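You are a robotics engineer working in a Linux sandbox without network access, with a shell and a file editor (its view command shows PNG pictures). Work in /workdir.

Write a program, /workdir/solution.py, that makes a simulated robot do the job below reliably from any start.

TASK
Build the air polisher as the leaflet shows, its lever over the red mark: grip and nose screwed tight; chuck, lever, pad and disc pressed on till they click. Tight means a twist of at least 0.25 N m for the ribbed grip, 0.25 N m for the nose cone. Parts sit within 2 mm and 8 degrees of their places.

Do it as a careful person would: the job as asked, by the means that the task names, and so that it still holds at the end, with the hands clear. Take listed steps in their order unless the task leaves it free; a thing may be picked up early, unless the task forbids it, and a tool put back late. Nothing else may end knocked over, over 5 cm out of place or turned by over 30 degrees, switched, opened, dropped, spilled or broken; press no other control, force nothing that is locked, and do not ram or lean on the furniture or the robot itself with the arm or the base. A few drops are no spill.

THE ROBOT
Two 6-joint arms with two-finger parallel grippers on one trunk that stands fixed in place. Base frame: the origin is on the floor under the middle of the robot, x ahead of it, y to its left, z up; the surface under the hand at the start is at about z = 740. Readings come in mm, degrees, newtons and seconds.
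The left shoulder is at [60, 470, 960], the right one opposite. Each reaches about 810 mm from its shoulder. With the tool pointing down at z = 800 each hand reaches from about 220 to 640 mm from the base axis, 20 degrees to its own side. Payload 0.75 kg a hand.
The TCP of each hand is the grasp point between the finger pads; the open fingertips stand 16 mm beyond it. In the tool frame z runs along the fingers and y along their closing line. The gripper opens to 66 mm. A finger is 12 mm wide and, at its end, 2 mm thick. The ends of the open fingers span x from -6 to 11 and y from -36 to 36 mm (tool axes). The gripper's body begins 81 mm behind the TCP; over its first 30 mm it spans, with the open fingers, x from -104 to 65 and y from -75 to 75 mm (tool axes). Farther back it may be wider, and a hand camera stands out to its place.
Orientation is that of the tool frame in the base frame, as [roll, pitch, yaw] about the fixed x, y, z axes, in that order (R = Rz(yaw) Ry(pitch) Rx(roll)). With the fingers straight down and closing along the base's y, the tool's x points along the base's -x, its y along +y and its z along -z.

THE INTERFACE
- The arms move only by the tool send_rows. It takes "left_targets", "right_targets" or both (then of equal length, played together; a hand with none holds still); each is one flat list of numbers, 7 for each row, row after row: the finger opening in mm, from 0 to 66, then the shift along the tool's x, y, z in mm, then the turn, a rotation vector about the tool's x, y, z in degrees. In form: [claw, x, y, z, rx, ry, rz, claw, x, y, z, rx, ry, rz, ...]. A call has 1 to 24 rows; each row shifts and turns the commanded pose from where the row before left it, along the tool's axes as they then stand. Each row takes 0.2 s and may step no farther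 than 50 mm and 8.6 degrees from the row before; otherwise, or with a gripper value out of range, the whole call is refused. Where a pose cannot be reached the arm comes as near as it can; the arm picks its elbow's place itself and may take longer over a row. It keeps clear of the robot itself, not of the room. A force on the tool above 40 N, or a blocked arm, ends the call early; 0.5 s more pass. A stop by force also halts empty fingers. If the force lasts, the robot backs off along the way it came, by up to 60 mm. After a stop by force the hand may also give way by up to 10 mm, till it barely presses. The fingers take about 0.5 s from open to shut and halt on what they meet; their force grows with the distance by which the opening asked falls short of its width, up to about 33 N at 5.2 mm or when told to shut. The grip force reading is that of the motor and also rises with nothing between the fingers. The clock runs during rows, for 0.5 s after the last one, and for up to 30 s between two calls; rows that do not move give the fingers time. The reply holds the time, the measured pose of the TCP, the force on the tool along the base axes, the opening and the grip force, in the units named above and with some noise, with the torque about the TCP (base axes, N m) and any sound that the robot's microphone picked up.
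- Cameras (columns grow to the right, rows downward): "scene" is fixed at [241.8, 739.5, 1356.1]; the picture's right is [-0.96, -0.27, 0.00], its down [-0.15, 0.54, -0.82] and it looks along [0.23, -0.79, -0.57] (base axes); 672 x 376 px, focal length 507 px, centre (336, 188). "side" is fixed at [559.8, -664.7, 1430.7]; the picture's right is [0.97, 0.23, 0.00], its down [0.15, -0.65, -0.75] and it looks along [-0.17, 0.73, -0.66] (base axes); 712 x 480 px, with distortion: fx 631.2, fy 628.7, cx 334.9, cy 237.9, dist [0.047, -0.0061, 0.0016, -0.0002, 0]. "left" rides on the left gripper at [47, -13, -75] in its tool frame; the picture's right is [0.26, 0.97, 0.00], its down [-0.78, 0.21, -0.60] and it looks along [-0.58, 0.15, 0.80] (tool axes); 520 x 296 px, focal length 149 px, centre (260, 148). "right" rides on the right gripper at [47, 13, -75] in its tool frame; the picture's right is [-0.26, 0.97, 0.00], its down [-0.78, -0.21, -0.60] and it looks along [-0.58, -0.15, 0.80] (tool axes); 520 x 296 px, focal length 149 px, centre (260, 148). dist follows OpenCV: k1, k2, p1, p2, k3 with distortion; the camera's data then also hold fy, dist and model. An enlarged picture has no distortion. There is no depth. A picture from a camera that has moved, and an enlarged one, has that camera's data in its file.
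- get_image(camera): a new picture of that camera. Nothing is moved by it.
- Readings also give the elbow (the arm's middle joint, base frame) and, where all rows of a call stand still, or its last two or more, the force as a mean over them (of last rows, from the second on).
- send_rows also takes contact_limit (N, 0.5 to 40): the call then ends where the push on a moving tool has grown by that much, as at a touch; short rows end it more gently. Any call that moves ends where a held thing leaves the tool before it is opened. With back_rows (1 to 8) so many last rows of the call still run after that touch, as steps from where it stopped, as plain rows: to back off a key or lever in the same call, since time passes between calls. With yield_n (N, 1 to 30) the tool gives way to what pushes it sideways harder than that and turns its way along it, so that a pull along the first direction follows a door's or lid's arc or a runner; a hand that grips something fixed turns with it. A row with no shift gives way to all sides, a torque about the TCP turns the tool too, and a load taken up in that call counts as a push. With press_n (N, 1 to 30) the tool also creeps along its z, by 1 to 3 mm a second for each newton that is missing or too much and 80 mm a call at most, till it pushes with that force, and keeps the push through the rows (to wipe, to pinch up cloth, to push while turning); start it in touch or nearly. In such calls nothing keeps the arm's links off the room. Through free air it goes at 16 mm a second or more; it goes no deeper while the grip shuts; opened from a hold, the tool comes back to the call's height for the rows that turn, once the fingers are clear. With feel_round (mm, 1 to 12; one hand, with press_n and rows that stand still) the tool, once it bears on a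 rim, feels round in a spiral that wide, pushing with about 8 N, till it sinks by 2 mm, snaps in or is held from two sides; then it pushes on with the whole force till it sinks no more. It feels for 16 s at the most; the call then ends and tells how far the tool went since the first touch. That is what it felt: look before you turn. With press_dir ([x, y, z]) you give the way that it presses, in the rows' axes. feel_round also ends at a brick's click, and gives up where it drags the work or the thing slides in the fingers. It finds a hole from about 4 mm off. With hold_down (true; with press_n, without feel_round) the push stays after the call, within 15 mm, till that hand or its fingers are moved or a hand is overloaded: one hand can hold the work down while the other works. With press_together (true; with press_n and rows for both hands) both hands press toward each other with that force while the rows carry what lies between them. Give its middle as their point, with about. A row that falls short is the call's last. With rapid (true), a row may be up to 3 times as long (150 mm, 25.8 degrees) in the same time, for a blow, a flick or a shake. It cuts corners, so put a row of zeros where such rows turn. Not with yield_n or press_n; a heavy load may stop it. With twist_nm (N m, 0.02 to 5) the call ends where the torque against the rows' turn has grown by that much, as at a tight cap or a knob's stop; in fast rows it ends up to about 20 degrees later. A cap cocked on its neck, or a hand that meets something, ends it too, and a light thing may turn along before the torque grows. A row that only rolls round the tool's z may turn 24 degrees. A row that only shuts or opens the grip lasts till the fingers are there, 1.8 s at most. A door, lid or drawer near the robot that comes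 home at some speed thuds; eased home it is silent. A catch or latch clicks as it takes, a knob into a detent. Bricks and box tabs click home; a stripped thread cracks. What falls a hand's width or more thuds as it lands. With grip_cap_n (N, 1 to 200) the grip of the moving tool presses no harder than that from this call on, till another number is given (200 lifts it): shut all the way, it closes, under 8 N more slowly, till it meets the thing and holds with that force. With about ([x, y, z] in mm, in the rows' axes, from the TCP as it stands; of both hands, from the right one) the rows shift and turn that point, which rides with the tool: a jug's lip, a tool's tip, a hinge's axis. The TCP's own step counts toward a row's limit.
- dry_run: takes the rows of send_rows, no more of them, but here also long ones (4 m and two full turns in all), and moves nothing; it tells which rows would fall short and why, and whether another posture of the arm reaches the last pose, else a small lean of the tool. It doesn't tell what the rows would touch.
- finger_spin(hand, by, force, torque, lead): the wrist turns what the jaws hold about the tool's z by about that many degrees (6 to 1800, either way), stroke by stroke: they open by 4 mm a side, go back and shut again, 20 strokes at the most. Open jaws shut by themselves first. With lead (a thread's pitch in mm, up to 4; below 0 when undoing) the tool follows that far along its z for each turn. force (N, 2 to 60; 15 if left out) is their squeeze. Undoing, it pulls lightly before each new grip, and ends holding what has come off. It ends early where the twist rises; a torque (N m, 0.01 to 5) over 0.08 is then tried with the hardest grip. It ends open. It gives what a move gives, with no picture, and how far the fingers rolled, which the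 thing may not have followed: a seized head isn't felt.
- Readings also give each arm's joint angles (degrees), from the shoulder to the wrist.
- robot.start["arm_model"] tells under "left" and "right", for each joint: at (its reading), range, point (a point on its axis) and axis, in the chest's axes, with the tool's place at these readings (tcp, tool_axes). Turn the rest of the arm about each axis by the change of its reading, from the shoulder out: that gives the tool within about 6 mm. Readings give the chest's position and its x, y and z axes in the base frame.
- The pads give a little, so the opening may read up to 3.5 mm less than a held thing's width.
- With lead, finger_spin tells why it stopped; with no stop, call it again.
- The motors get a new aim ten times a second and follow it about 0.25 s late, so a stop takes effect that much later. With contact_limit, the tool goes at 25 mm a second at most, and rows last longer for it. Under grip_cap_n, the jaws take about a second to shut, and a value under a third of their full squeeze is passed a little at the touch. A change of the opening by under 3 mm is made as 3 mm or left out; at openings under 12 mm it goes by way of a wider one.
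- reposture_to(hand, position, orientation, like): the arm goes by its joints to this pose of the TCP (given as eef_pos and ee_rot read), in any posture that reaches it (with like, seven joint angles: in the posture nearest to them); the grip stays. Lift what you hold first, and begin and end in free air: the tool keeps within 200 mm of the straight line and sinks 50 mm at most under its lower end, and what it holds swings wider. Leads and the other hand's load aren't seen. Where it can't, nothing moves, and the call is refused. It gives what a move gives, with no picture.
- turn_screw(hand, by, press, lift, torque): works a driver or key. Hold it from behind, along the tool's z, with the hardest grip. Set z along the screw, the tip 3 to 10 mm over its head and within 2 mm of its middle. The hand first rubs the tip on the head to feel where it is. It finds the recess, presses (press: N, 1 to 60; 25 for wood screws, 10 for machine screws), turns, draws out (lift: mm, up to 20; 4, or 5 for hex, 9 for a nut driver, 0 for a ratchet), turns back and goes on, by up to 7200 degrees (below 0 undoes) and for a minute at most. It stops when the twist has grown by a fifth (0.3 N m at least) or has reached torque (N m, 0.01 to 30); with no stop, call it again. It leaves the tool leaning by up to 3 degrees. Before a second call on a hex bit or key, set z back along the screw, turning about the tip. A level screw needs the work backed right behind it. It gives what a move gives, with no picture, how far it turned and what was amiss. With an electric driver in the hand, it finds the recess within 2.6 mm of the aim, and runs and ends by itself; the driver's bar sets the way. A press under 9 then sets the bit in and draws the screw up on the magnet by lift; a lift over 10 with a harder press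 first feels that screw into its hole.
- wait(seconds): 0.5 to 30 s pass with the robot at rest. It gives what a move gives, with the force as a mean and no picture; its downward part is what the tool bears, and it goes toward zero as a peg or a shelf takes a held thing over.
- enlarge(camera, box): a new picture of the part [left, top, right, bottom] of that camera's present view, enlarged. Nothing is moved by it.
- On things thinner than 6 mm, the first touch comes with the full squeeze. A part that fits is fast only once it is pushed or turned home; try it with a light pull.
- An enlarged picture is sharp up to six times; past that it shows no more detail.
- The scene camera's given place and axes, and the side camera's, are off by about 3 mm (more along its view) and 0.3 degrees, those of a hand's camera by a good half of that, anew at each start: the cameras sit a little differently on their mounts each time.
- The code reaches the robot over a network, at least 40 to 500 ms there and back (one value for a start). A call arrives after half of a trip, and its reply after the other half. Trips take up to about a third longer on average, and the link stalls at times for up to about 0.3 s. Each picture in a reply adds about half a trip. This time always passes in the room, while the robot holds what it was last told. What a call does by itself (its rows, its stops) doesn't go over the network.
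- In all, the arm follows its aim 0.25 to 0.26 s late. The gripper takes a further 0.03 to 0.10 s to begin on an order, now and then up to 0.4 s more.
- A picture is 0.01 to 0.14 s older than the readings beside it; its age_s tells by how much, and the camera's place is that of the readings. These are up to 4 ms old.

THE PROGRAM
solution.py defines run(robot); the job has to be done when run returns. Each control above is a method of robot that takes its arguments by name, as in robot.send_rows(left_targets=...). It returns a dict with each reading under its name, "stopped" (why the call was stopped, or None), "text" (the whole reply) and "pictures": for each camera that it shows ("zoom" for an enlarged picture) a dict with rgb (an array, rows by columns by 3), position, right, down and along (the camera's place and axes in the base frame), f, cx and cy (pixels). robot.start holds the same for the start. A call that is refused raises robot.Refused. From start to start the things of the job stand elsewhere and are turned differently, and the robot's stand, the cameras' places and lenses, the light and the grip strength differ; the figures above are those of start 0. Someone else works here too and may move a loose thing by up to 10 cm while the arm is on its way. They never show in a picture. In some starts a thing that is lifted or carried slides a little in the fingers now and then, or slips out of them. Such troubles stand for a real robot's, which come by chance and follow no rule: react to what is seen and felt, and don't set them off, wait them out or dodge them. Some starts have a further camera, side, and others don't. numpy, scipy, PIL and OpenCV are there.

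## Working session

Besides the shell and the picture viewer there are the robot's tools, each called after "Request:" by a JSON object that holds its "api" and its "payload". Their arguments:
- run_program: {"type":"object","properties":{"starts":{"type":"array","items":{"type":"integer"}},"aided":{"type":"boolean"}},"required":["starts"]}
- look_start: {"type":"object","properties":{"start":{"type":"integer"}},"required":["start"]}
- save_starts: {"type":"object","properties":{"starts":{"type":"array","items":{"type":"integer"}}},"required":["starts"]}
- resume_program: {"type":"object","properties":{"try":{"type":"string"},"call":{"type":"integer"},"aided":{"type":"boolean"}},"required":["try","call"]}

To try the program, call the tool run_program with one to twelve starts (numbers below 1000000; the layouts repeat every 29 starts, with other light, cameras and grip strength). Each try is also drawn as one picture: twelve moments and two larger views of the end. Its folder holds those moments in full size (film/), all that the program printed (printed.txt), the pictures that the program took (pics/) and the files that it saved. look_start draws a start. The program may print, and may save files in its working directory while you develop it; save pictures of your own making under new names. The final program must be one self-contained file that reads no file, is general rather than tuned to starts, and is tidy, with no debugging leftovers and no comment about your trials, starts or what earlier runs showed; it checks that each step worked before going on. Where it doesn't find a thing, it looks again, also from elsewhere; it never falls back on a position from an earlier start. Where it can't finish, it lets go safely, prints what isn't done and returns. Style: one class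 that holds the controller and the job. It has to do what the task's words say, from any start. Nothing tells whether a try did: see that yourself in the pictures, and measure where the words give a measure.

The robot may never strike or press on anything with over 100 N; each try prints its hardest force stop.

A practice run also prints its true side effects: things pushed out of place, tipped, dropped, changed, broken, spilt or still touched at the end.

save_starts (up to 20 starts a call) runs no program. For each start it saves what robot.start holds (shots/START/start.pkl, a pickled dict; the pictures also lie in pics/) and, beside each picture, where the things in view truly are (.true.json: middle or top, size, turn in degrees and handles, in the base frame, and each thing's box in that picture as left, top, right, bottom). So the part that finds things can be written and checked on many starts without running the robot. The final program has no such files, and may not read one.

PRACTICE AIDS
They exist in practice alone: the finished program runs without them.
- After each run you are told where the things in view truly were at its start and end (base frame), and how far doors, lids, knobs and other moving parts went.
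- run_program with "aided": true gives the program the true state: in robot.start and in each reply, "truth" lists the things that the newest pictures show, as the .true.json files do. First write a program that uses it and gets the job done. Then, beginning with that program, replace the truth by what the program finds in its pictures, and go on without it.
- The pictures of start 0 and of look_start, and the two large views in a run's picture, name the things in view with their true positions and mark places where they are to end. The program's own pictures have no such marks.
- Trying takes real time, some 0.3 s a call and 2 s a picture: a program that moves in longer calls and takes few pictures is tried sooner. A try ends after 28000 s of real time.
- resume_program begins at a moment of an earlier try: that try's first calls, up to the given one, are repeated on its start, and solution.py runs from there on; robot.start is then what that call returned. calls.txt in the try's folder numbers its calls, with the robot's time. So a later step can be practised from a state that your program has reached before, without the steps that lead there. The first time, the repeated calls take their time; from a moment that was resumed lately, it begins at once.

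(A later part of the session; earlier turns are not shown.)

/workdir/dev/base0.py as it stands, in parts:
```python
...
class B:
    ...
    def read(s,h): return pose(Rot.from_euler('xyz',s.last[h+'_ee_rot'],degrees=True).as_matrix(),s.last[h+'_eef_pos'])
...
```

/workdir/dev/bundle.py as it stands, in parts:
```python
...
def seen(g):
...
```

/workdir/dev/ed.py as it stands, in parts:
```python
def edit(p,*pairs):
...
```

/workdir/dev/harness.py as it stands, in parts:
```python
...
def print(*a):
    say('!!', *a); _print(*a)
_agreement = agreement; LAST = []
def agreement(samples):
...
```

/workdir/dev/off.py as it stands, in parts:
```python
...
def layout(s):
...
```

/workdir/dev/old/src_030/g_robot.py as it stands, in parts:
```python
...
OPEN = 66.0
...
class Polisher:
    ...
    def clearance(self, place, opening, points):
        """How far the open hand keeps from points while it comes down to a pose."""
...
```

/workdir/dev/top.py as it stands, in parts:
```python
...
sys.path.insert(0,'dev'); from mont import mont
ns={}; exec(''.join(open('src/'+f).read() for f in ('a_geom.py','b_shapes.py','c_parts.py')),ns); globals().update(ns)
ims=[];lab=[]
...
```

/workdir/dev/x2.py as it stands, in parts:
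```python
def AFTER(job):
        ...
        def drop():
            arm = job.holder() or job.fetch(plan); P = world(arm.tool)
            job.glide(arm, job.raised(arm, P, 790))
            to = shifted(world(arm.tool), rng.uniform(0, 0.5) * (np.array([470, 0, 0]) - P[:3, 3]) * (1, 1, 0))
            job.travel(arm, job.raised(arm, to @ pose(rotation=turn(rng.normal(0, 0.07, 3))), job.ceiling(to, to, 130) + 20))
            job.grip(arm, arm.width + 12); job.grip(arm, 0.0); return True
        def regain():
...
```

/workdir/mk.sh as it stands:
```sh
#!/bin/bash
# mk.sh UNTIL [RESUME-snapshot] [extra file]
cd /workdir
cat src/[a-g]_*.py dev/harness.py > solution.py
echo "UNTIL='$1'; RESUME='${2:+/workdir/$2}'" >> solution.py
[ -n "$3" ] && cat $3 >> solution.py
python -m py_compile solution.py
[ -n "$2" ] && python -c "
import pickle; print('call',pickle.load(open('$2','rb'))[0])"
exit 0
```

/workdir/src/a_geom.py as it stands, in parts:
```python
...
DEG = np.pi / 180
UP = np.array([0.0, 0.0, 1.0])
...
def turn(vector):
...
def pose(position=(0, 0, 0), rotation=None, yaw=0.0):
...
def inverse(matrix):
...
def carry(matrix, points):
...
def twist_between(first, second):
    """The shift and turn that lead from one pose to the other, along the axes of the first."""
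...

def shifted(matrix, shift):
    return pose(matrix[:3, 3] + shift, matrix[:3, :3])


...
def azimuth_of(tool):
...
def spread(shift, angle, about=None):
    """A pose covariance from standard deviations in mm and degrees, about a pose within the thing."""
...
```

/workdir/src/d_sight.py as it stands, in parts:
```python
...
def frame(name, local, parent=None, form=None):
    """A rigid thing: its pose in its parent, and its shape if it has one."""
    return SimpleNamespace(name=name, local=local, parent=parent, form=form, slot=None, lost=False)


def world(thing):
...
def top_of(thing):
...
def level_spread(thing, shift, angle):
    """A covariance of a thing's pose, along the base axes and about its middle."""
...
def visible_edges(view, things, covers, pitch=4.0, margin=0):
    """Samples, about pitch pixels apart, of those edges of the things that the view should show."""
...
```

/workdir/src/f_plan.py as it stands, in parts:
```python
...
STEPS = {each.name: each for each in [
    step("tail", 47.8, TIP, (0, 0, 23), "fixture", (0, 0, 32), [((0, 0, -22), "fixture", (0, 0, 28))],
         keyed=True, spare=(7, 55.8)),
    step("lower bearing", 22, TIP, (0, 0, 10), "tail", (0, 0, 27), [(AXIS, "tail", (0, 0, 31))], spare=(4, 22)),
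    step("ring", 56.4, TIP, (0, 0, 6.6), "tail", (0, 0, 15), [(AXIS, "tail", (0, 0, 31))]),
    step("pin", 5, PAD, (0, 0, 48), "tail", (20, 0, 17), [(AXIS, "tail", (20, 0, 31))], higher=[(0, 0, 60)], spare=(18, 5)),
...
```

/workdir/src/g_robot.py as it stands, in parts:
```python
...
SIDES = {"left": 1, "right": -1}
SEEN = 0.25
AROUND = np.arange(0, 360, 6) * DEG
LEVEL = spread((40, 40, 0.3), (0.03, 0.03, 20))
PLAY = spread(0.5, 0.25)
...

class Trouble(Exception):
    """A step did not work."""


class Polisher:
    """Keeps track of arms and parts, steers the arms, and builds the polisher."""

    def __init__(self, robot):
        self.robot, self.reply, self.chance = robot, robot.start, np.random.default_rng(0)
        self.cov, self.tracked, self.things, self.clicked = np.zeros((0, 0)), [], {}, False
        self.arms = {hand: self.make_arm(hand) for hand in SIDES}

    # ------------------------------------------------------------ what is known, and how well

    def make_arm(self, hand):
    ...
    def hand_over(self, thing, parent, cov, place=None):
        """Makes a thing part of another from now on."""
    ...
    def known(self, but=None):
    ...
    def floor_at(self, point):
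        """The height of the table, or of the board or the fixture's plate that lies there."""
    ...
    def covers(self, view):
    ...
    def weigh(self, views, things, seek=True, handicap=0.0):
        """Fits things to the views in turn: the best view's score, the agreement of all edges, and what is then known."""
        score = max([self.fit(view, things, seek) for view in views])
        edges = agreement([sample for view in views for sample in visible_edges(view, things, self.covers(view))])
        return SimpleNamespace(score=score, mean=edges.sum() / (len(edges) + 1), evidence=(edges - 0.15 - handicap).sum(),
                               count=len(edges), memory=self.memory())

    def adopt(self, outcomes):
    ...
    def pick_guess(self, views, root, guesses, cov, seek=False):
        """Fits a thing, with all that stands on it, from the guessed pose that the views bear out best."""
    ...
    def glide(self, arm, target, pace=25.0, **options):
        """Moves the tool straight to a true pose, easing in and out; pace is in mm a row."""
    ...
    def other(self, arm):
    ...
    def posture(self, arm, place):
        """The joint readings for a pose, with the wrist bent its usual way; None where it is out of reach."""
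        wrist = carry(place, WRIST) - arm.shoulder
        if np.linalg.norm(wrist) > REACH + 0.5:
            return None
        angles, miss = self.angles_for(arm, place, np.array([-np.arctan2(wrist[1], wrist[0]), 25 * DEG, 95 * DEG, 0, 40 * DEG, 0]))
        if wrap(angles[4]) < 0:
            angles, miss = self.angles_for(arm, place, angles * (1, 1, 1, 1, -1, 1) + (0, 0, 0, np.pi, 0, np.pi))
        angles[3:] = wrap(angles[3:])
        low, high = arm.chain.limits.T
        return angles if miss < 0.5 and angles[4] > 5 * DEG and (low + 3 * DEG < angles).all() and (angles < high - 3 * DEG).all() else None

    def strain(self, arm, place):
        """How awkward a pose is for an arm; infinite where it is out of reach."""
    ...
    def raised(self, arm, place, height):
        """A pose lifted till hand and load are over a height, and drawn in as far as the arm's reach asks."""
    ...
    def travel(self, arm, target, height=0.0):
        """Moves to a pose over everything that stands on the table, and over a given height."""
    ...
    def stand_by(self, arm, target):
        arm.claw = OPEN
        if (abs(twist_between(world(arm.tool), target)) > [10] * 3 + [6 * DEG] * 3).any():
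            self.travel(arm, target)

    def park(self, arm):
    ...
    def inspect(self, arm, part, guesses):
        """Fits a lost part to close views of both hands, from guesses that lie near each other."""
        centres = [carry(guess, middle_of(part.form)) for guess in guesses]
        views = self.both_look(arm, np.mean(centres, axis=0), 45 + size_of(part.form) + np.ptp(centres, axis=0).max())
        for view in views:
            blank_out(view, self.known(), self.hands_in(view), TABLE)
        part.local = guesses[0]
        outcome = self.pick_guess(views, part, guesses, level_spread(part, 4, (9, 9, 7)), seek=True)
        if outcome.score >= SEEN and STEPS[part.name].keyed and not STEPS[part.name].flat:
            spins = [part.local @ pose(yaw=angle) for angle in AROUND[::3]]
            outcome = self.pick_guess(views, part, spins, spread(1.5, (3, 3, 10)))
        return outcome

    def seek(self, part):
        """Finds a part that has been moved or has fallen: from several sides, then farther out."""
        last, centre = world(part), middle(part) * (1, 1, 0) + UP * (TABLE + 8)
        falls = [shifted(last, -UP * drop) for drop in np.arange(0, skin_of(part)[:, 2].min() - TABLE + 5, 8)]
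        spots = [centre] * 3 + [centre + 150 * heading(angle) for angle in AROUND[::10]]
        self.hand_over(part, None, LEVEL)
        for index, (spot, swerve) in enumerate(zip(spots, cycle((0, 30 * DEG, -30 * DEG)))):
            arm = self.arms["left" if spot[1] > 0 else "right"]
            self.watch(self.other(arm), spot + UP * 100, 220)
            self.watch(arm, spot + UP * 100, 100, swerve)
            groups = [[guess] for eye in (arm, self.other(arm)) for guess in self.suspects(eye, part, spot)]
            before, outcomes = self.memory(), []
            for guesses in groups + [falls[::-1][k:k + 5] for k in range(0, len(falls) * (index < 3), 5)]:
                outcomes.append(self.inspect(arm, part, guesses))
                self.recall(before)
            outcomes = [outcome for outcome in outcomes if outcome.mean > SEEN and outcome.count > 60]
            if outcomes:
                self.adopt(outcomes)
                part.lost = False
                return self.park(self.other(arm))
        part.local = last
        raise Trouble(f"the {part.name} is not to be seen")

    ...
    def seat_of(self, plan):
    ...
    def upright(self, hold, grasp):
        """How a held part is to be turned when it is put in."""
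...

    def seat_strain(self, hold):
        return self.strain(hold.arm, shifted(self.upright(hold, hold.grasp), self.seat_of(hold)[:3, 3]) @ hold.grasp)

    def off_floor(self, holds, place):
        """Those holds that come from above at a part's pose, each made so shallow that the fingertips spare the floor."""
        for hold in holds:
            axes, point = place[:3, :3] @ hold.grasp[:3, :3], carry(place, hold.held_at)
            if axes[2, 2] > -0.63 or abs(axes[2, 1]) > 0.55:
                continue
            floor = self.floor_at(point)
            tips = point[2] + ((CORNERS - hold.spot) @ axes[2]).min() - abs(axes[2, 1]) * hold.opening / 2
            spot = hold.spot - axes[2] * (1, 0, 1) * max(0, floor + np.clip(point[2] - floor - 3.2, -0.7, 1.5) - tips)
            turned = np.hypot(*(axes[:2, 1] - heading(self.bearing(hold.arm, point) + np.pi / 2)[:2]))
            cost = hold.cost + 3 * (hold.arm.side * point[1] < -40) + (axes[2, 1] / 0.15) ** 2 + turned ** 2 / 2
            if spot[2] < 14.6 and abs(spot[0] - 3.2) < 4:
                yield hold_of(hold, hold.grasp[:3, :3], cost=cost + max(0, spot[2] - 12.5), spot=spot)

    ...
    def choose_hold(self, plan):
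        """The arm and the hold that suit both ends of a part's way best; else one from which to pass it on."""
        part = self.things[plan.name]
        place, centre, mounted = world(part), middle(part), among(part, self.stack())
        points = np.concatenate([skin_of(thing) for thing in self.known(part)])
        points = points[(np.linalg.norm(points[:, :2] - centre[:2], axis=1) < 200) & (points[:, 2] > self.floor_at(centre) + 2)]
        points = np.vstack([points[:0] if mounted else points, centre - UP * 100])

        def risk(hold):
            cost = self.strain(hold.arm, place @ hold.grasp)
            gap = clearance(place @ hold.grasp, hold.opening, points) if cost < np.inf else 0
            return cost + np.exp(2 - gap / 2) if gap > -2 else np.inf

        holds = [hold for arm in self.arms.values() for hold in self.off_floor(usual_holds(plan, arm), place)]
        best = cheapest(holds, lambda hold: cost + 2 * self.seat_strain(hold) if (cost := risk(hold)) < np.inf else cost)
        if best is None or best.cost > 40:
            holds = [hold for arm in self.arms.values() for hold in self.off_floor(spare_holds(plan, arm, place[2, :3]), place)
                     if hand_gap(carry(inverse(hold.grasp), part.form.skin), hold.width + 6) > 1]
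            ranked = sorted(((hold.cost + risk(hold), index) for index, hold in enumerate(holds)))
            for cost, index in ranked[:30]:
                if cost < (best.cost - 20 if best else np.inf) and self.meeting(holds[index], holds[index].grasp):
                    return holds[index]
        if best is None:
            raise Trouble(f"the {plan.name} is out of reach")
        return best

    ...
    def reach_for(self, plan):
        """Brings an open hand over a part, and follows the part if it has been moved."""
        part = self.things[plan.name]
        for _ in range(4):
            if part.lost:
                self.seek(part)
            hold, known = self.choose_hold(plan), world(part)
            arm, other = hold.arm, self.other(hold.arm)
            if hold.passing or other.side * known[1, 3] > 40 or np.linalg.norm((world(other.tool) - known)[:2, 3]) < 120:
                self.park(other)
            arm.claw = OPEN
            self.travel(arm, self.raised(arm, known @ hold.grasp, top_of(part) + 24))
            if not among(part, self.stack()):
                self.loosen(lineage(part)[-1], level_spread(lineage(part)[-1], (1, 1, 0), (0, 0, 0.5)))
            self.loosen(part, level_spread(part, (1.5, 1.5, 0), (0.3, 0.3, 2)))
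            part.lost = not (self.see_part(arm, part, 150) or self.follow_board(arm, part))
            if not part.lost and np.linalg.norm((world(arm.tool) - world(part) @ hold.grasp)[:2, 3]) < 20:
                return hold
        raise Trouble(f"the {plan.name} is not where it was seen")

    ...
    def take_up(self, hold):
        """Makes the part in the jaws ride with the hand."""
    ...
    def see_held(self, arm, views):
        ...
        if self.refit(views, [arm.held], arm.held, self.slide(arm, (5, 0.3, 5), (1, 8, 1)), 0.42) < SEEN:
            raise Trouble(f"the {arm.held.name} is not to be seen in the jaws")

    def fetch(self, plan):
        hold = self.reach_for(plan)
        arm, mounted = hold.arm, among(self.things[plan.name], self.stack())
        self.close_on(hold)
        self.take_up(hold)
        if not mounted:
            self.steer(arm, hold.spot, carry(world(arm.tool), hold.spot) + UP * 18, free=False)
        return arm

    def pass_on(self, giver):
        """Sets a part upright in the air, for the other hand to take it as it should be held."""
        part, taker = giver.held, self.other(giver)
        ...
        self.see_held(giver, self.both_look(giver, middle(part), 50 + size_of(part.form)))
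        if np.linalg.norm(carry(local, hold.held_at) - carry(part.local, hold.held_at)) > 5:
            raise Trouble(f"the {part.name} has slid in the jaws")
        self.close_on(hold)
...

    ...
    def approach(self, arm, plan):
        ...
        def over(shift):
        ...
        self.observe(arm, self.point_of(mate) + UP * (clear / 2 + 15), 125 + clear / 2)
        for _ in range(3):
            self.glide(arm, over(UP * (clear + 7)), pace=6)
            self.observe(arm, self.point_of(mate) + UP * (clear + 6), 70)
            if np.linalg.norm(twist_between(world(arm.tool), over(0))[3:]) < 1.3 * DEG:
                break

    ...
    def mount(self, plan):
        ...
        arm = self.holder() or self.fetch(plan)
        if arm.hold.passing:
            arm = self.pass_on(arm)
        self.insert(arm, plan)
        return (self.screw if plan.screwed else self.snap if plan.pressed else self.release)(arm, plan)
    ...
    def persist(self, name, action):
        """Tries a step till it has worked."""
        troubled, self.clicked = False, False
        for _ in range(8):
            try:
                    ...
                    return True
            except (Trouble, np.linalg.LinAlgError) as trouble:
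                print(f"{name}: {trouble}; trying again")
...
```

```bash
cd /workdir && awk '/^== drop lever/,0' runs/032_start4/log.txt | grep -v "guess\|refit" | cut -c1-200 | head -60; cat dev/off.py; cat dev/fall.py
```

```text
== drop lever at call 74
   hold right  cost 2.8 lean 30 az 0 world-lean 30 at [-3.  0. 35.] spot [2.5 0.  7. ] room 20 0s
    travel #75 r [ 573. -107.  869.] off [ 0. -0. -1.] q [38. 43. 66. -9. 42.  9.]
      fit right board+7 #76R n=322 0.53 
      fit right board+7 #78R n=317 0.54 
        steer #79 r [-0.3  1.   5.6] -> [-1.1  0.6 -0.6] F [-0.2, 0.0, 2.5]
        steer #80 r [-1.1  0.6 -0.6] -> [-1.2  0.6 -0.9] F [-3.0, -2.2, 1.9]
    settle 2 calls [-1.17  0.59 -0.94]
        steer #81 r [-1.2  0.6  2.1] -> [-0.3 -0.3 -0.2] F [-6.0, -4.9, 0.9]
    settle 1 calls [-0.3  -0.33 -0.24]
    grip #82 r 0.0 11.8
        steer #83 r [  0.   0. -18.] -> [1.8 4.4 6.1] F [8.2, 6.9, -2.4]
    travel #86 r [539. -70. 861.] off [ 0. -0.  0.] q [ 45.  47.  59. -16.  53.  15.]
    grip #87 r 23.8 23.8
    grip #88 r 0.0 0.0
    grip #90 r 16.0 16.1
    grip #92 r 66.0 66.0
  SEEK lever [540. -71. 850.]
    travel #93 l [394.  93. 923.] off [-2.  0. -0.] q [ 49.  16. 100.  -3.  39.   1.]
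    travel #94 r [ 463. -135.  923.] off [-0. -0. -1.] q [42. 20. 94. -4. 39. -1.]
    travel #117 l [300. 210. 980.] off [ 1. -1. -0.] q [ 58.  -9. 120. -26.  57.  58.]
  FOUND [482.5 -71.9 746.1] tilt 100 35s
   hold right PASS cost 5.6 lean 75 az 15 world-lean 25 at [0. 0. 8.] spot [ 5.6  0.  13.7] room 20 0s
    travel #119 r [502. -68. 798.] off [-0. -0.  1.] q [ 48.  47.  72. -21.  41.  48.]
        steer #123 r [ 0.8 -0.7  5.2] -> [1.1 0.6 1.2] F [-6.4, -5.5, 5.0]
    settle 1 calls [1.12 0.57 1.21]
        steer #124 r [1.1 0.6 4.2] -> [1.8 2.2 4.1] F [0.1, 0.6, 2.1]
        steer #125 r [1.8 2.2 4.1] -> [2.  2.3 3.8] F [2.5, 2.6, 9.6]
        steer #126 r [2.  2.3 3.8] -> [2.  2.  3.8] F [5.0, 5.0, 9.4]
        steer #127 r [2.  2.  3.8] -> [2.  2.  3.8] F [2.8, 3.2, 10.5]
    settle 4 calls [1.98 2.01 3.82]
!! lever: the jaws do not get round the lever; trying again
    grip #130 r 32 31.9
    grip #132 r 66.0 66.0
   hold right PASS cost 5.4 lean 75 az 15 world-lean 25 at [0. 0. 8.] spot [ 5.5  0.  13.6] room 20 1s
    travel #135 r [503. -69. 797.] off [ 0. -1.  0.] q [ 48.  47.  71. -22.  42.  49.]
        steer #139 r [-1.9 -1.   2.8] -> [-0.5  2.   1.5] F [-5.4, -4.4, 4.0]
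        steer #140 r [-0.5  2.   1.5] -> [-0.5  2.   1.5] F [-0.7, 0.6, 4.8]
        steer #141 r [-0.5  2.   1.5] -> [-0.5  1.8  1.5] F [-1.0, 1.7, 3.6]
        steer #142 r [-0.5  1.8  1.5] -> [-0.5  1.8  1.5] F [-0.2, 2.4, 0.8]
        steer #143 r [-0.5  1.8  1.5] -> [-0.4  1.7  1.4] F [-0.5, 4.3, 3.5]
    settle 5 calls [-0.36  1.72  1.42]
        steer #144 r [-0.4  1.7  4.4] -> [-0.1  1.9  4.3] F [-3.5, -0.7, 14.5]
        steer #145 r [-0.1  1.9  4.3] -> [-0.1  2.   4.3] F [-6.9, -3.9, 13.2]
        steer #146 r [-0.1  2.   4.3] -> [-0.1  1.9  4.3] F [-5.6, -1.8, 13.0]
        steer #147 r [-0.1  1.9  4.3] -> [-0.1  1.9  4.4] F [-9.6, -4.0, 14.0]
    settle 4 calls [-0.08  1.94  4.37]
!! lever: the jaws do not get round the lever; trying again
    grip #150 r 32 31.9
    grip #152 r 66.0 66.0
   hold right PASS cost 5.2 lean 75 az 15 world-lean 25 at [0. 0. 8.] spot [ 5.5  0.  13.4] room 20 0s
    travel #155 r [503. -69. 797.] off [-1.  0. -1.] q [ 48.  48.  71. -22.  42.  48.]
        steer #159 r [-1.  -0.5  5.8] -> [-0.4  1.3  1.5] F [-2.4, -1.4, 4.8]
        steer #160 r [-0.4  1.3  1.5] -> [-0.2  1.5  1.5] F [-6.2, -4.6, 7.7]
        steer #161 r [-0.2  1.5  1.5] -> [-0.2  1.6  1.4] F [-5.8, -3.4, 9.2]
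    settle 3 calls [-0.21  1.6   1.42]
        steer #162 r [-0.2  1.6  4.4] -> [0.  1.7 4.5] F [-9.2, -7.0, 10.2]
        steer #163 r [0.  1.7 4.5] -> [0.5 2.3 4.3] F [-5.9, -4.6, 15.6]
        steer #164 r [0.5 2.3 4.3] -> [0.7 2.4 4.2] F [-4.7, -3.0, 18.5]
        steer #165 r [0.7 2.4 4.2] -> [0.7 2.4 4.2] F [-6.9, -4.2, 20.9]
import glob,pickle,json,sys,time
exec(''.join(open(f).read() for f in sorted(glob.glob('/workdir/src/[a-g]_*.py'))))
np.set_printoptions(precision=0,suppress=True,linewidth=300)
def layout(s):
    st=pickle.load(open(f'/workdir/shots/{s}/start.pkl','rb'))
    T={}
    for f in glob.glob(f'/workdir/shots/{s}/pics/*.true.json'):
        for t in json.load(open(f))['things']: T[t['name']]=t
    job=Polisher(SimpleNamespace(start=st))
    lv=spread(1,1)
    for hand,(n,k) in dict(left=('rotor','rotor'),right=('nose cone','nose')).items():
        yaw=(T[n]['yaw']+90)*DEG; c=np.array([*T[n]['centre'][:2],756.])-pose(yaw=yaw)[:3,:3]@np.array([*BOARDS[hand][k][1:3],0])
        b=job.add(hand+' board','board',pose(c,yaw=yaw),None,lv)
        for name,(kind,x,y,z,yw) in BOARDS[hand].items(): job.add(name,kind,pose((x,y,z),yaw=yw*DEG),b,lv)
    job.add('fixture','fixture',pose((495.,0,740)),None,lv)
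    return job
def seat(job,name):
    plan=STEPS[name]; job.hand_over(job.things[name],job.things[plan.base],spread(1,1),job.seat_of(plan))
def prep(job,name):
    if 'vane' in name:
        r=job.things['rotor']; job.hand_over(r,r.parent,spread(1,1),pose(world(r)[:3,3],yaw=-yaw_of(STEPS[name].seat)))
exec(open('/workdir/dev/off.py').read())
names=sys.argv[1].split(','); rng=np.random.default_rng(1); N=int(sys.argv[2])
for name in names:
    name=name.replace('_',' '); plan=STEPS[name]
    for ri,rest in enumerate(resting_poses(layout(0).things[name].form,plan.flat,layout(0).things[name].kind in EVEN)):
        out=[]; t0=time.time()
        for k in range(N):
            job=layout(int(rng.integers(20)))
            for n in STEPS:
                prep(job,n)
                if n==name: break
                seat(job,n)
            part=job.things[name]; home=world(part)[:3,3]
            for _ in range(100):
                c=home+rng.uniform(0,0.6)*(np.array([495,0,0])-home)+rng.normal(0,35,3); c[2]=job.floor_at(c)
                P=pose(c,yaw=rng.uniform(0,6.3))@rest@pose(yaw=0 if plan.flat or name=='tail' and tilt_of(rest)<3 and tilt_of(rest)>0.1 else rng.uniform(0,6.3))
                sk=carry(P,part.form.skin); pts=np.concatenate([skin_of(t) for t in job.known(part)]); pts=pts[pts[:,2]>c[2]+1]
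                if np.linalg.norm(sk[::3,None,:2]-pts[None,::2,:2],axis=2).min()>6 and len({job.floor_at(p) for p in sk[::10]})==1: break
            job.hand_over(part,None,LEVEL,P)
            try:
                h=job.choose_hold(plan); o=h.arm.hand[0]+('%.0f'%h.cost if not h.passing else 'P%.0f'%job.meeting(h,h.grasp).cost)
            except Trouble as e:
                hs=[h for arm in job.arms.values() for h in job.off_floor(spare_holds(plan,arm,P[2,:3]),P)]
                h2=[h for h in hs if hand_gap(carry(inverse(h.grasp), part.form.skin), h.width + 6) > 1]
                h3=[h for h in h2 if job.strain(h.arm,P@h.grasp)<np.inf]
                pts=pts[pts[:,2]>c[2]+2]; g=[clearance(P@h.grasp,h.opening,pts) for h in h3]; g2=[clearance(P@h.grasp,h.width+7,pts) for h in h3]
                o='X(%d %d %d gap %.0f/%.0f at %d,%d)'%(len(hs),len(h2),len(h3),max(g+[-99]),max(g2+[-99]),*c[:2])
            out.append(o)
        print(name,round(tilt_of(rest)/DEG),' '.join(out),'%.0fs'%((time.time()-t0)/N),flush=True)
```

```bash
cd /workdir && awk '/^== drop lever/,0' runs/032_start4/log.txt | grep  "guess\|refit\|fit" | cut -c1-160 | sed -n 1,40p; ls runs/032_start4/ov | tr '\n' ' ' | cut -c1-600; cat ov.sh; ./ov.sh 032_start4 0.7 2 120 122 136 138
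```

```text
      fit right board+7 #76R n=322 0.53 
      refit lever #76R n=64 0.42  
      fit right board+7 #78R n=317 0.54 
      refit lever #78R n=134 0.58  
      refit left board+21 #95R n=947 0.54  
      refit left board+21 #96L n=780 0.50  
      guess lever #97R n=152 0.56 #98L n=150 0.35 0 [91] at [482. -72. 746.] tilt 100 yaw 170
      guess lever #99R n=188 0.52 #100L n=139 0.31 0 [90] at [483. -70. 741.] tilt 82 yaw -5
      guess lever #101R n=134 0.52 #102L n=144 0.18 0 [55] at [471. -73. 743.] tilt 97 yaw 33
      guess lever #103R n=135 0.47 #104L n=109 0.22 0 [51] at [487. -69. 737.] tilt 85 yaw -156
      guess lever #105R n=78 0.54 #106L n=92 0.32 0 [45] at [465.  -4. 742.] tilt 81 yaw 103
      guess lever #107R n=152 0.56 #108L n=152 0.34 0 [90] at [482. -72. 746.] tilt 100 yaw 170
      guess lever #109R n=145 0.47 #110L n=147 0.25 0 [61] at [480. -72. 746.] tilt 95 yaw 32
      guess lever #111R n=93 0.47 #112L n=89 0.30 0 [43] at [465. -13. 742.] tilt 81 yaw 102
      guess lever #113R n=87 0.00 #114L n=98 0.02 0 [-25, -26, -27, -29, -29] at [540. -71. 778.] tilt 8 yaw 31
      guess lever #115R n=100 0.02 #116L n=105 0.01 1 [-28, -27, -29, -30, -28] at [540. -71. 826.] tilt 8 yaw 31
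      refit lever #120R n=94 0.33  
      refit lever #122R n=155 0.43  
      refit lever #136R n=93 0.34  
      refit lever #138R n=176 0.46  
      refit lever #156R n=95 0.37  
      refit lever #158R n=160 0.42  
      refit lever #174R n=96 0.36  
      refit lever #176R n=158 0.42  
      refit lever #190R n=93 0.35  
      refit lever #192R n=163 0.44  
      refit lever #208R n=92 0.36  
      refit lever #210R n=158 0.42  
      refit lever #227R n=91 0.37  
      refit lever #229R n=158 0.42  
      refit lever #248R n=94 0.35  
      refit lever #250R n=161 0.44  
0002.jpg 0002.pkl 0003.jpg 0003.pkl 0005.jpg 0005.pkl 0006.jpg 0006.pkl 0009.jpg 0009.pkl 0010.jpg 0010.pkl 0011.jpg 0011.pkl 0012.jpg 0012.pkl 0015.jpg 0015.pkl 0017.jpg 0017.pkl 0036.jpg 0036.pkl 0037.jpg 0037.pkl 0038.jpg 0038.pkl 0039.jpg 0039.pkl 0040.jpg 0040.pkl 0041.jpg 0041.pkl 0042.jpg 0042.pkl 0043.jpg 0043.pkl 0044.jpg 0044.pkl 0045.jpg 0045.pkl 0046.jpg 0046.pkl 0047.jpg 0047.pkl 0048.jpg 0048.pkl 0049.jpg 0049.pkl 0050.jpg 0050.pkl 0051.jpg 0051.pkl 0052.jpg 0052.pkl 0053.jpg 0053.pkl 0054.jpg 0054.pkl 0055.jpg 0055.pkl 0056.jpg 0056.pkl 0057.jpg 0057.pkl 0058.jpg 0058.pkl 0059.j
#!/bin/bash
# ov.sh RUN scale cols n1 n2 ...
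d=$(ls -d /workdir/runs/$1*/ | head -1); s=$2; c=$3; shift 3
python /workdir/dev/mont.py /workdir/dev/m1.png $c $s $(for n in "$@"; do printf "$d/ov/%04d.jpg " $n; done)
```

View /workdir/dev/m1.png

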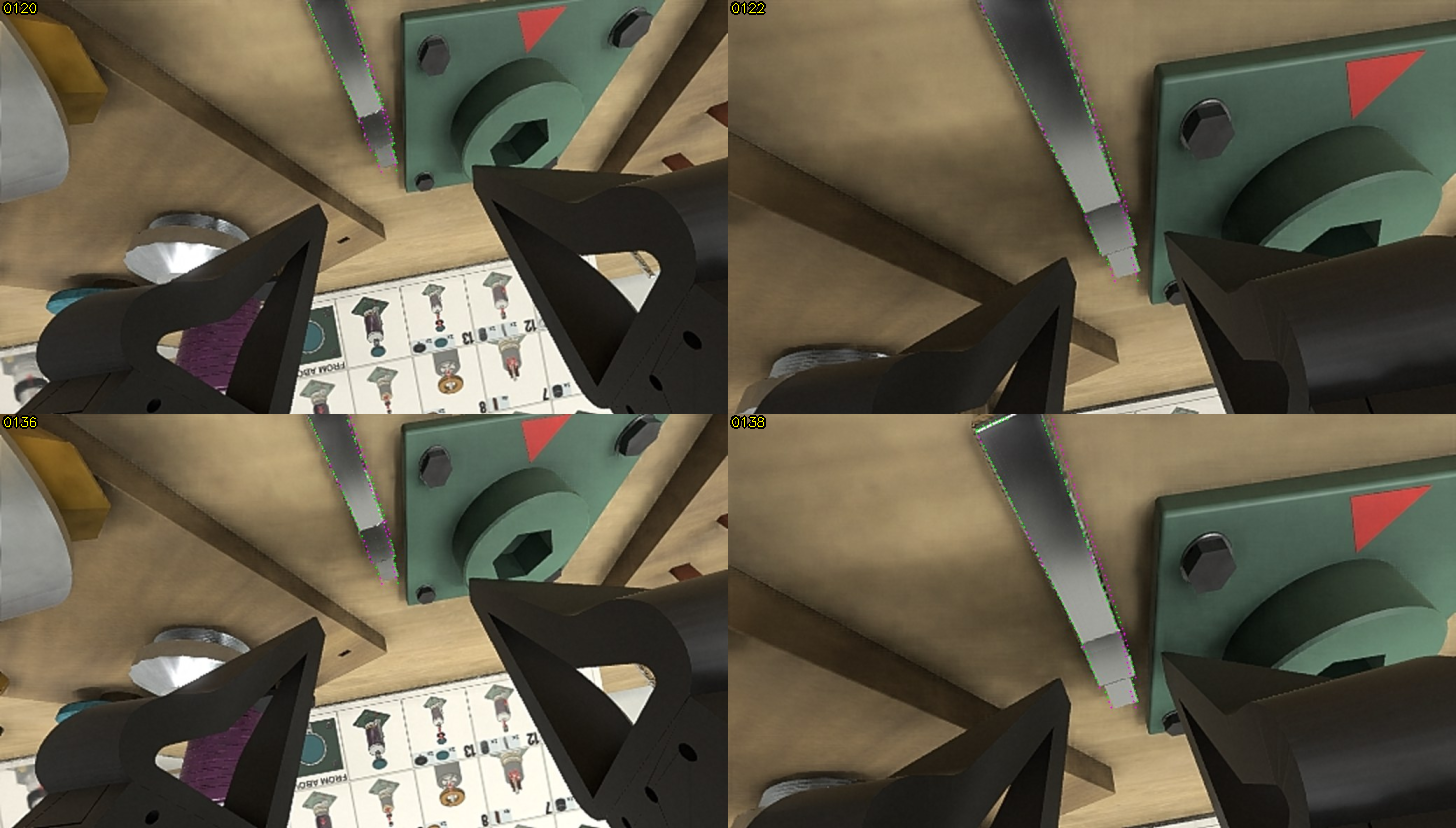

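```bash
cd /workdir && cat dev/ed.py && cat > dev/t1.py <<'EOF'
exec(open('/workdir/dev/off.py').read())
d=pickle.load(open('/workdir/runs/032_start4/ov/0039.pkl','rb'))
job=layout(4)
part=job.things['tail']; job.hand_over(part,None,LEVEL,d['things']['tail'][1])
h=job.choose_hold(STEPS['tail']); arm=h.arm
print(arm.chain.limits.T/DEG)
P=world(part)@h.grasp
for up in (0,20,40,60,80,100,140):
    Q=job.raised(arm,shifted(P,UP*up),0); q=job.posture(arm,Q); print(up,None if q is None else q/DEG, job.strain(arm,Q))
print(h.cost, azimuth_of(P)/DEG)
EOF
python dev/t1.py
```

```text
def edit(p,*pairs):
    p='/workdir/src/'+p if '/' not in p else p
    s=open(p).read()
    for a,b in pairs:
        assert s.count(a)==1,(s.count(a),a)
        s=s.replace(a,b)
    open(p,'w').write(s)
[[-175. -104.    2. -175. -105. -175.]
 [ 175.   70.  178.  175.  126.  175.]]
0 [ 37.  26. 127. 166.  24. 167.] 13.159538343898532
20 [ 37.  22. 127. 164.  21. 170.] 14.442764135215407
40 None inf
60 None inf
80 None inf
100 [  37.    9.  125.  132.    7. -158.] 11.752759412192187
140 [ 37.   4. 123.  63.   6. -88.] 7.384996982221418
18.933241757765668 44.079543559519195
```

```bash
cd /workdir && cat > dev/e1.py <<'EOF'
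exec(open('/workdir/dev/ed.py').read())
edit('g_robot.py',
('''class Trouble(Exception):
    """A step did not work."""


''',''),
('''    """Keeps track of arms and parts, steers the arms, and builds the polisher."""
''','''    """Keeps track of arms and parts, steers the arms, and builds the polisher. A step that does not work raises RuntimeError."""
'''),
('''        self.cov, self.tracked, self.things, self.clicked = np.zeros((0, 0)), [], {}, False
''','''        self.cov, self.tracked, self.things, self.clicked, self.failures = np.zeros((0, 0)), [], {}, False, []
'''),
('''        low, high = arm.chain.limits.T
        return angles if miss < 0.5 and angles[4] > 5 * DEG and (low + 3 * DEG < angles).all() and (angles < high - 3 * DEG).all() else None
''','''        low, high = arm.chain.limits.T
        usual = angles[4] > 5 * DEG and abs(angles[3]) < 115 * DEG
        return angles if miss < 0.5 and usual and (low + 3 * DEG < angles).all() and (angles < high - 3 * DEG).all() else None
'''),
('''        edges = agreement([sample for view in views for sample in visible_edges(view, things, self.covers(view))])
        return SimpleNamespace(score=score, mean=edges.sum() / (len(edges) + 1), evidence=(edges - 0.15 - handicap).sum(),
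                               count=len(edges), memory=self.memory())
''','''        each = [agreement(visible_edges(view, things, self.covers(view))) for view in views]
        edges = np.concatenate(each)
        return SimpleNamespace(score=score, mean=edges.sum() / (len(edges) + 1), evidence=(edges - 0.15 - handicap).sum(),
                               least=min((seen.sum() + 3) / (len(seen) + 10) for seen in each), count=len(edges),
                               memory=self.memory())
'''),
('''        """Fits things to the views in turn: the best view's score, the agreement of all edges, and what is then known."""''',
 '''        """Fits things to the views in turn. Gives the best and the least view's agreement, that of all edges, and what is then known."""'''),
('''        outcome = self.pick_guess(views, part, guesses, level_spread(part, 4, (9, 9, 7)), seek=True)
        if outcome.score >= SEEN and STEPS[part.name].keyed and not STEPS[part.name].flat:
            spins = [part.local @ pose(yaw=angle) for angle in AROUND[::3]]
            outcome = self.pick_guess(views, part, spins, spread(1.5, (3, 3, 10)))
        return outcome
''','''        outcome = self.pick_guess(views, part, guesses, level_spread(part, 4, (9, 9, 7)), seek=True)
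        return self.see_spin(views, part, spread(1.5, (3, 3, 10))) if outcome.least > FAINT and STEPS[part.name].keyed else outcome

    def see_spin(self, views, part, cov):
        """Fits a keyed part from all the turns about its axis that look much alike."""
        angles = (0, np.pi)[:1 + (part.kind == "lever")] if STEPS[part.name].flat else AROUND[::3]
        return self.pick_guess(views, part, [world(part) @ pose(yaw=angle) for angle in angles], cov)
'''),
('''outcome.mean > SEEN and outcome.count > 60]''','''outcome.mean > SEEN and outcome.least > FAINT and outcome.count > 60]'''),
('''                part.lost = False
                return self.park(self.other(arm))''','''                part.lost, part.strayed = False, True
                return self.park(self.other(arm))'''),
('''SEEN = 0.25
''','''SEEN = 0.25
FAINT = 0.16
'''),
('''            floor = self.floor_at(point)
            tips''','''            floor = max(self.floor_at(point + axes[:, 1] * side * (hold.opening / 2 + 4)) for side in (-1, 0, 1))
            tips'''),
('''            cost = self.strain(hold.arm, place @ hold.grasp)
            gap = clearance(place @ hold.grasp, hold.opening, points) if cost < np.inf else 0
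            return cost + np.exp(2 - gap / 2) if gap > -2 else np.inf
''','''            tool = place @ hold.grasp
            cost = self.strain(hold.arm, tool)
            if cost == np.inf or self.posture(hold.arm, self.raised(hold.arm, tool, top_of(part) + 70)) is None:
                return np.inf
            gap = clearance(tool, hold.opening, points)
            cost += sum(14 * np.exp(-np.sum((twist_between(failed, tool) / ((15,) * 3 + (0.4,) * 3)) ** 2)) for failed in self.failures)
            return cost + np.exp(2 - gap / 2) if gap > -2 else np.inf
'''),
('''            arm.claw = OPEN
            self.travel(arm, self.raised(arm, known @ hold.grasp, top_of(part) + 24))
''','''            arm.claw, self.failures = OPEN, failures + [known @ hold.grasp]
            self.travel(arm, self.raised(arm, known @ hold.grasp, top_of(part) + 24))
'''),
('''        part = self.things[plan.name]
        for _ in range(4):
            if part.lost:
                self.seek(part)
''','''        part, failures = self.things[plan.name], self.failures
        for _ in range(4):
            self.failures = failures
            if part.lost:
                self.seek(part)
'''),
('''        """Brings an open hand over a part, and follows the part if it has been moved."""''',
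 '''        """Brings an open hand over a part, and follows the part if it has been moved. The hold counts as failed till it has worked."""'''),
('''        self.take_up(hold)
        if not mounted:''','''        self.take_up(hold)
        self.failures.pop()
        if not mounted:'''),
('''            raise Trouble(f"the {arm.held.name} is not to be seen in the jaws")
''','''            raise Trouble(f"the {arm.held.name} is not to be seen in the jaws")
        if arm.held.strayed and arm.hold.keyed and len(views) > 1:
            arm.held.strayed = self.see_spin(views, arm.held, spread(0.5, (1, 1, 8))).least < SEEN
'''),
('''        troubled, self.clicked = False, False
''','''        troubled, self.clicked, self.failures = False, False, []
'''),
('''except (Trouble, np.linalg.LinAlgError) as trouble''','''except (RuntimeError, ValueError) as trouble'''),
)
edit('d_sight.py',('slot=None, lost=False)','slot=None, lost=False, strayed=False)'))
s=open('/workdir/src/g_robot.py').read().replace('Trouble(','RuntimeError(');open('/workdir/src/g_robot.py','w').write(s)
EOF
python dev/e1.py; grep -n "Trouble" src/*.py dev/harness.py dev/*.py | head
```

```text
dev/e1.py:3:('''class Trouble(Exception):
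dev/e1.py:87:('''            raise Trouble(f"the {arm.held.name} is not to be seen in the jaws")
dev/e1.py:88:''','''            raise Trouble(f"the {arm.held.name} is not to be seen in the jaws")
dev/e1.py:95:('''except (Trouble, np.linalg.LinAlgError) as trouble''','''except (RuntimeError, ValueError) as trouble'''),
dev/e1.py:98:s=open('/workdir/src/g_robot.py').read().replace('Trouble(','RuntimeError(');open('/workdir/src/g_robot.py','w').write(s)
dev/e7.py:25:      except Trouble as e: print(name,e)
dev/e9.py:12:    except Trouble as e: print(e)
dev/e9.py:29:       except Trouble as e:
dev/fall.py:22:            except Trouble as e:
dev/reach.py:19:        except Trouble as e: out.append(str(e).upper())
```

```bash
cd /workdir && cat > dev/e1.py <<'EOF'
exec(open('/workdir/dev/ed.py').read())
edit('g_robot.py',
('''            arm.claw, self.failures = OPEN, failures + [known @ hold.grasp]
''','''            arm.claw = OPEN
            self.tried.append(known @ hold.grasp)
'''),
('''        part, failures = self.things[plan.name], self.failures
        for _ in range(4):
            self.failures = failures
''','''        part = self.things[plan.name]
        for _ in range(4):
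'''),
(''' The hold counts as failed till it has worked."""''','"""'),
('''        self.failures.pop()
''',''),
('self.clicked, self.failures = np.zeros','self.clicked, self.tried = np.zeros'),
('self.clicked, self.failures = False','self.clicked, self.tried = False'),
('''cost += sum(14 * np.exp(-np.sum((twist_between(failed, tool) / ((15,) * 3 + (0.4,) * 3)) ** 2)) for failed in self.failures)''',
'''cost += sum(10 * np.exp(-difference(tried, tool, 15, 25) ** 2) for tried in self.tried)'''),
('''        if np.linalg.norm(carry(local, hold.held_at) - carry(part.local, hold.held_at)) > 5:
''','''        if difference(local @ hold.grasp, part.local @ hold.grasp, 6, 12) > 1:
'''),
('''        if (abs(twist_between(world(arm.tool), target)) > [10] * 3 + [6 * DEG] * 3).any():
''','''        if difference(world(arm.tool), target, 14, 8) > 1:
'''),
('''        for _ in range(3):
            self.glide(arm, over(UP * (clear + 7)), pace=6)
''','''        if difference(world(arm.tool), over(0), np.inf, 20) > 1:
            raise RuntimeError(f"the {part.name} has turned in the jaws")
        for _ in range(3):
            self.glide(arm, over(UP * (clear + 7)), pace=6)
'''),
('''            if np.linalg.norm(twist_between(world(arm.tool), over(0))[3:]) < 1.3 * DEG:
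''','''            if difference(world(arm.tool), over(0), np.inf, 1.3) < 1:
'''),
('''    def seat_strain(self, hold):
        return self.strain(hold.arm, shifted(self.upright(hold, hold.grasp), self.seat_of(hold)[:3, 3]) @ hold.grasp)
''','''    def seat_strain(self, hold, grasp=None):
        grasp = hold.grasp if grasp is None else grasp
        return self.strain(hold.arm, shifted(self.upright(hold, grasp), self.seat_of(hold)[:3, 3]) @ grasp)
'''),
('''        if arm.hold.passing:
            arm = self.pass_on(arm)
''','''        if arm.hold.passing or (self.tried[1:] or arm.held.strayed or troubled) and False:
            arm = self.pass_on(arm)
'''),
('''        if arm.hold.passing or (self.tried[1:] or arm.held.strayed or troubled) and False:
''','''        if arm.hold.passing or self.seat_strain(arm.hold, inverse(arm.held.local)) == np.inf:
'''),
)
edit('a_geom.py',('''def shifted(''','''def difference(first, second, shift, angle):
    """How far two poses are apart, in units of a shift in mm and an angle in degrees."""
    return np.linalg.norm(twist_between(first, second) / np.repeat((shift, angle * DEG), 3))


def shifted('''))
EOF
python dev/e1.py; sed -i 's/except Trouble/except RuntimeError/' dev/fall.py dev/reach.py
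cat > dev/lint.py <<'EOF'
import ast,builtins,sys,symtable,glob,re
src=''.join(open(f).read() for f in sorted(glob.glob('/workdir/src/[a-g]_*.py')))
top=symtable.symtable(src,'s','exec'); G={s.get_name() for s in top.get_symbols() if s.is_assigned() or s.is_imported() or s.is_namespace()}|set(dir(builtins))
def walk(t):
    for s in t.get_symbols():
        if s.is_global() and s.is_referenced() and s.get_name() not in G: print('undefined',t.get_name(),s.get_name())
        if t.get_type()=='function' and s.is_local() and s.is_assigned() and not s.is_referenced() and not s.get_name().startswith('_') and not any(s.get_name() in [x.get_name() for x in c.get_symbols()] for c in t.get_children()): print('unused',t.get_name(),s.get_name())
    for c in t.get_children(): walk(c)
walk(top)
tree=ast.parse(src); cls=[n for n in tree.body if isinstance(n,ast.ClassDef)][0]; M={n.name for n in cls.body if isinstance(n,ast.FunctionDef)}
used=set(re.findall(r'self\.(\w+)',src)); print('attrs',used-M); print('unused methods',M-used)
print('unused globals',[g for g in G-set(dir(builtins)) if len(re.findall(r'\b'+g+r'\b',src))<2]); print('max line',max(map(len,src.split('\n'))),'lines',src.count('\n'))
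EOF
python dev/lint.py; sed -i "s/    say('!!', \*a); _print(\*a)/    say('!!', *a)\n    if 'trying again' not in str(a[0]): _print(*a)/" dev/harness.py; sed -i 's/job.grip(arm, arm.width + 12)/job.grip(arm, min(OPEN, arm.width + 12))/' dev/x2.py; time python dev/reach.py 0 1 | cut -c1-250 | head -20; python dev/t1.py
```

```text
unused lathe z
unused shape k
unused blank_out floor
unused ceiling held
unused meeting giver
unused meeting shut
unused meeting cost
unused meeting gap
unused meeting turned
unused swing start
unused wind centre
unused see_rotor centre
unused see_rotor yaw
attrs {'tried', 'cov', 'reply', 'arms', 'things', 'tracked', 'robot', 'clicked', 'chance'}
unused methods {'__init__', 'build'}
unused globals ['run']
max line 140 lines 2029
ik bad 101 0.002253423531850179 [[-175. -104.    2. -175. -105. -175.]
 [ 175.   70.  178.  175.  126.  175.]]
0 26 grip r25 stroke 90 (1); nose r25 stroke 80 (2)
1 22 grip r30 stroke 100 (1); nose r25 stroke 80 (1)
2 18 grip r30 stroke 100 (1); nose r25 stroke 80 (1)
3 19 grip r25 stroke 90 (1); nose r25 stroke 80 (1)
4 16 grip r30 stroke 100 (1); nose r30 stroke 100 (1)
5 20 grip r30 stroke 100 (1); nose r25 stroke 80 (1)
6 17 grip r30 stroke 100 (1); nose r30 stroke 100 (1); lever r20 z61 (10)
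7 19 grip r30 stroke 100 (1); nose r25 stroke 80 (1)
8 22 grip r30 stroke 100 (1); nose r30 stroke 100 (1)
9 25 grip r30 stroke 100 (1); nose r25 stroke 80 (1); lever r25 z61 (8)
10 20 grip r25 stroke 90 (2); nose r25 stroke 80 (2)
11 22 grip r30 stroke 100 (1); nose r25 stroke 80 (1)
12 24 grip r25 stroke 90 (1); nose r25 stroke 80 (1)
13 24 grip r25 stroke 90 (1); nose r25 stroke 80 (2)
14 27 grip r25 stroke 90 (1); nose r25 stroke 80 (1); lever r20 z61 (10)
15 20 grip r25 stroke 90 (1); nose r25 stroke 80 (2)
16 20 grip r25 stroke 90 (1); nose r25 stroke 80 (1)
17 25 grip r25 stroke 90 (1); nose r25 stroke 80 (1)
[[-175. -104.    2. -175. -105. -175.]
 [ 175.   70.  178.  175.  126.  175.]]
0 [  28.   27.  115.   77.   27. -169.] 7.630715668375945
20 [  28.   24.  115.   71.   28. -162.] 5.365603685518274
40 [  28.   21.  114.   66.   29. -156.] 4.547848510375585
60 [  28.   19.  114.   61.   31. -150.] 4.050833966905313
80 [  28.   16.  113.   56.   33. -144.] 3.6597587121907127
100 [  28.   14.  111.   52.   35. -139.] 3.330565688144098
140 [  28.   10.  108.   45.   40. -130.] 2.810912721783741
25.48763726280862 72.17889485335398
real	7m8.142s
user	11m19.792s
sys	0m2.764s
```

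```bash
cd /workdir && ./mk.sh all
```

```text
(no output)
```

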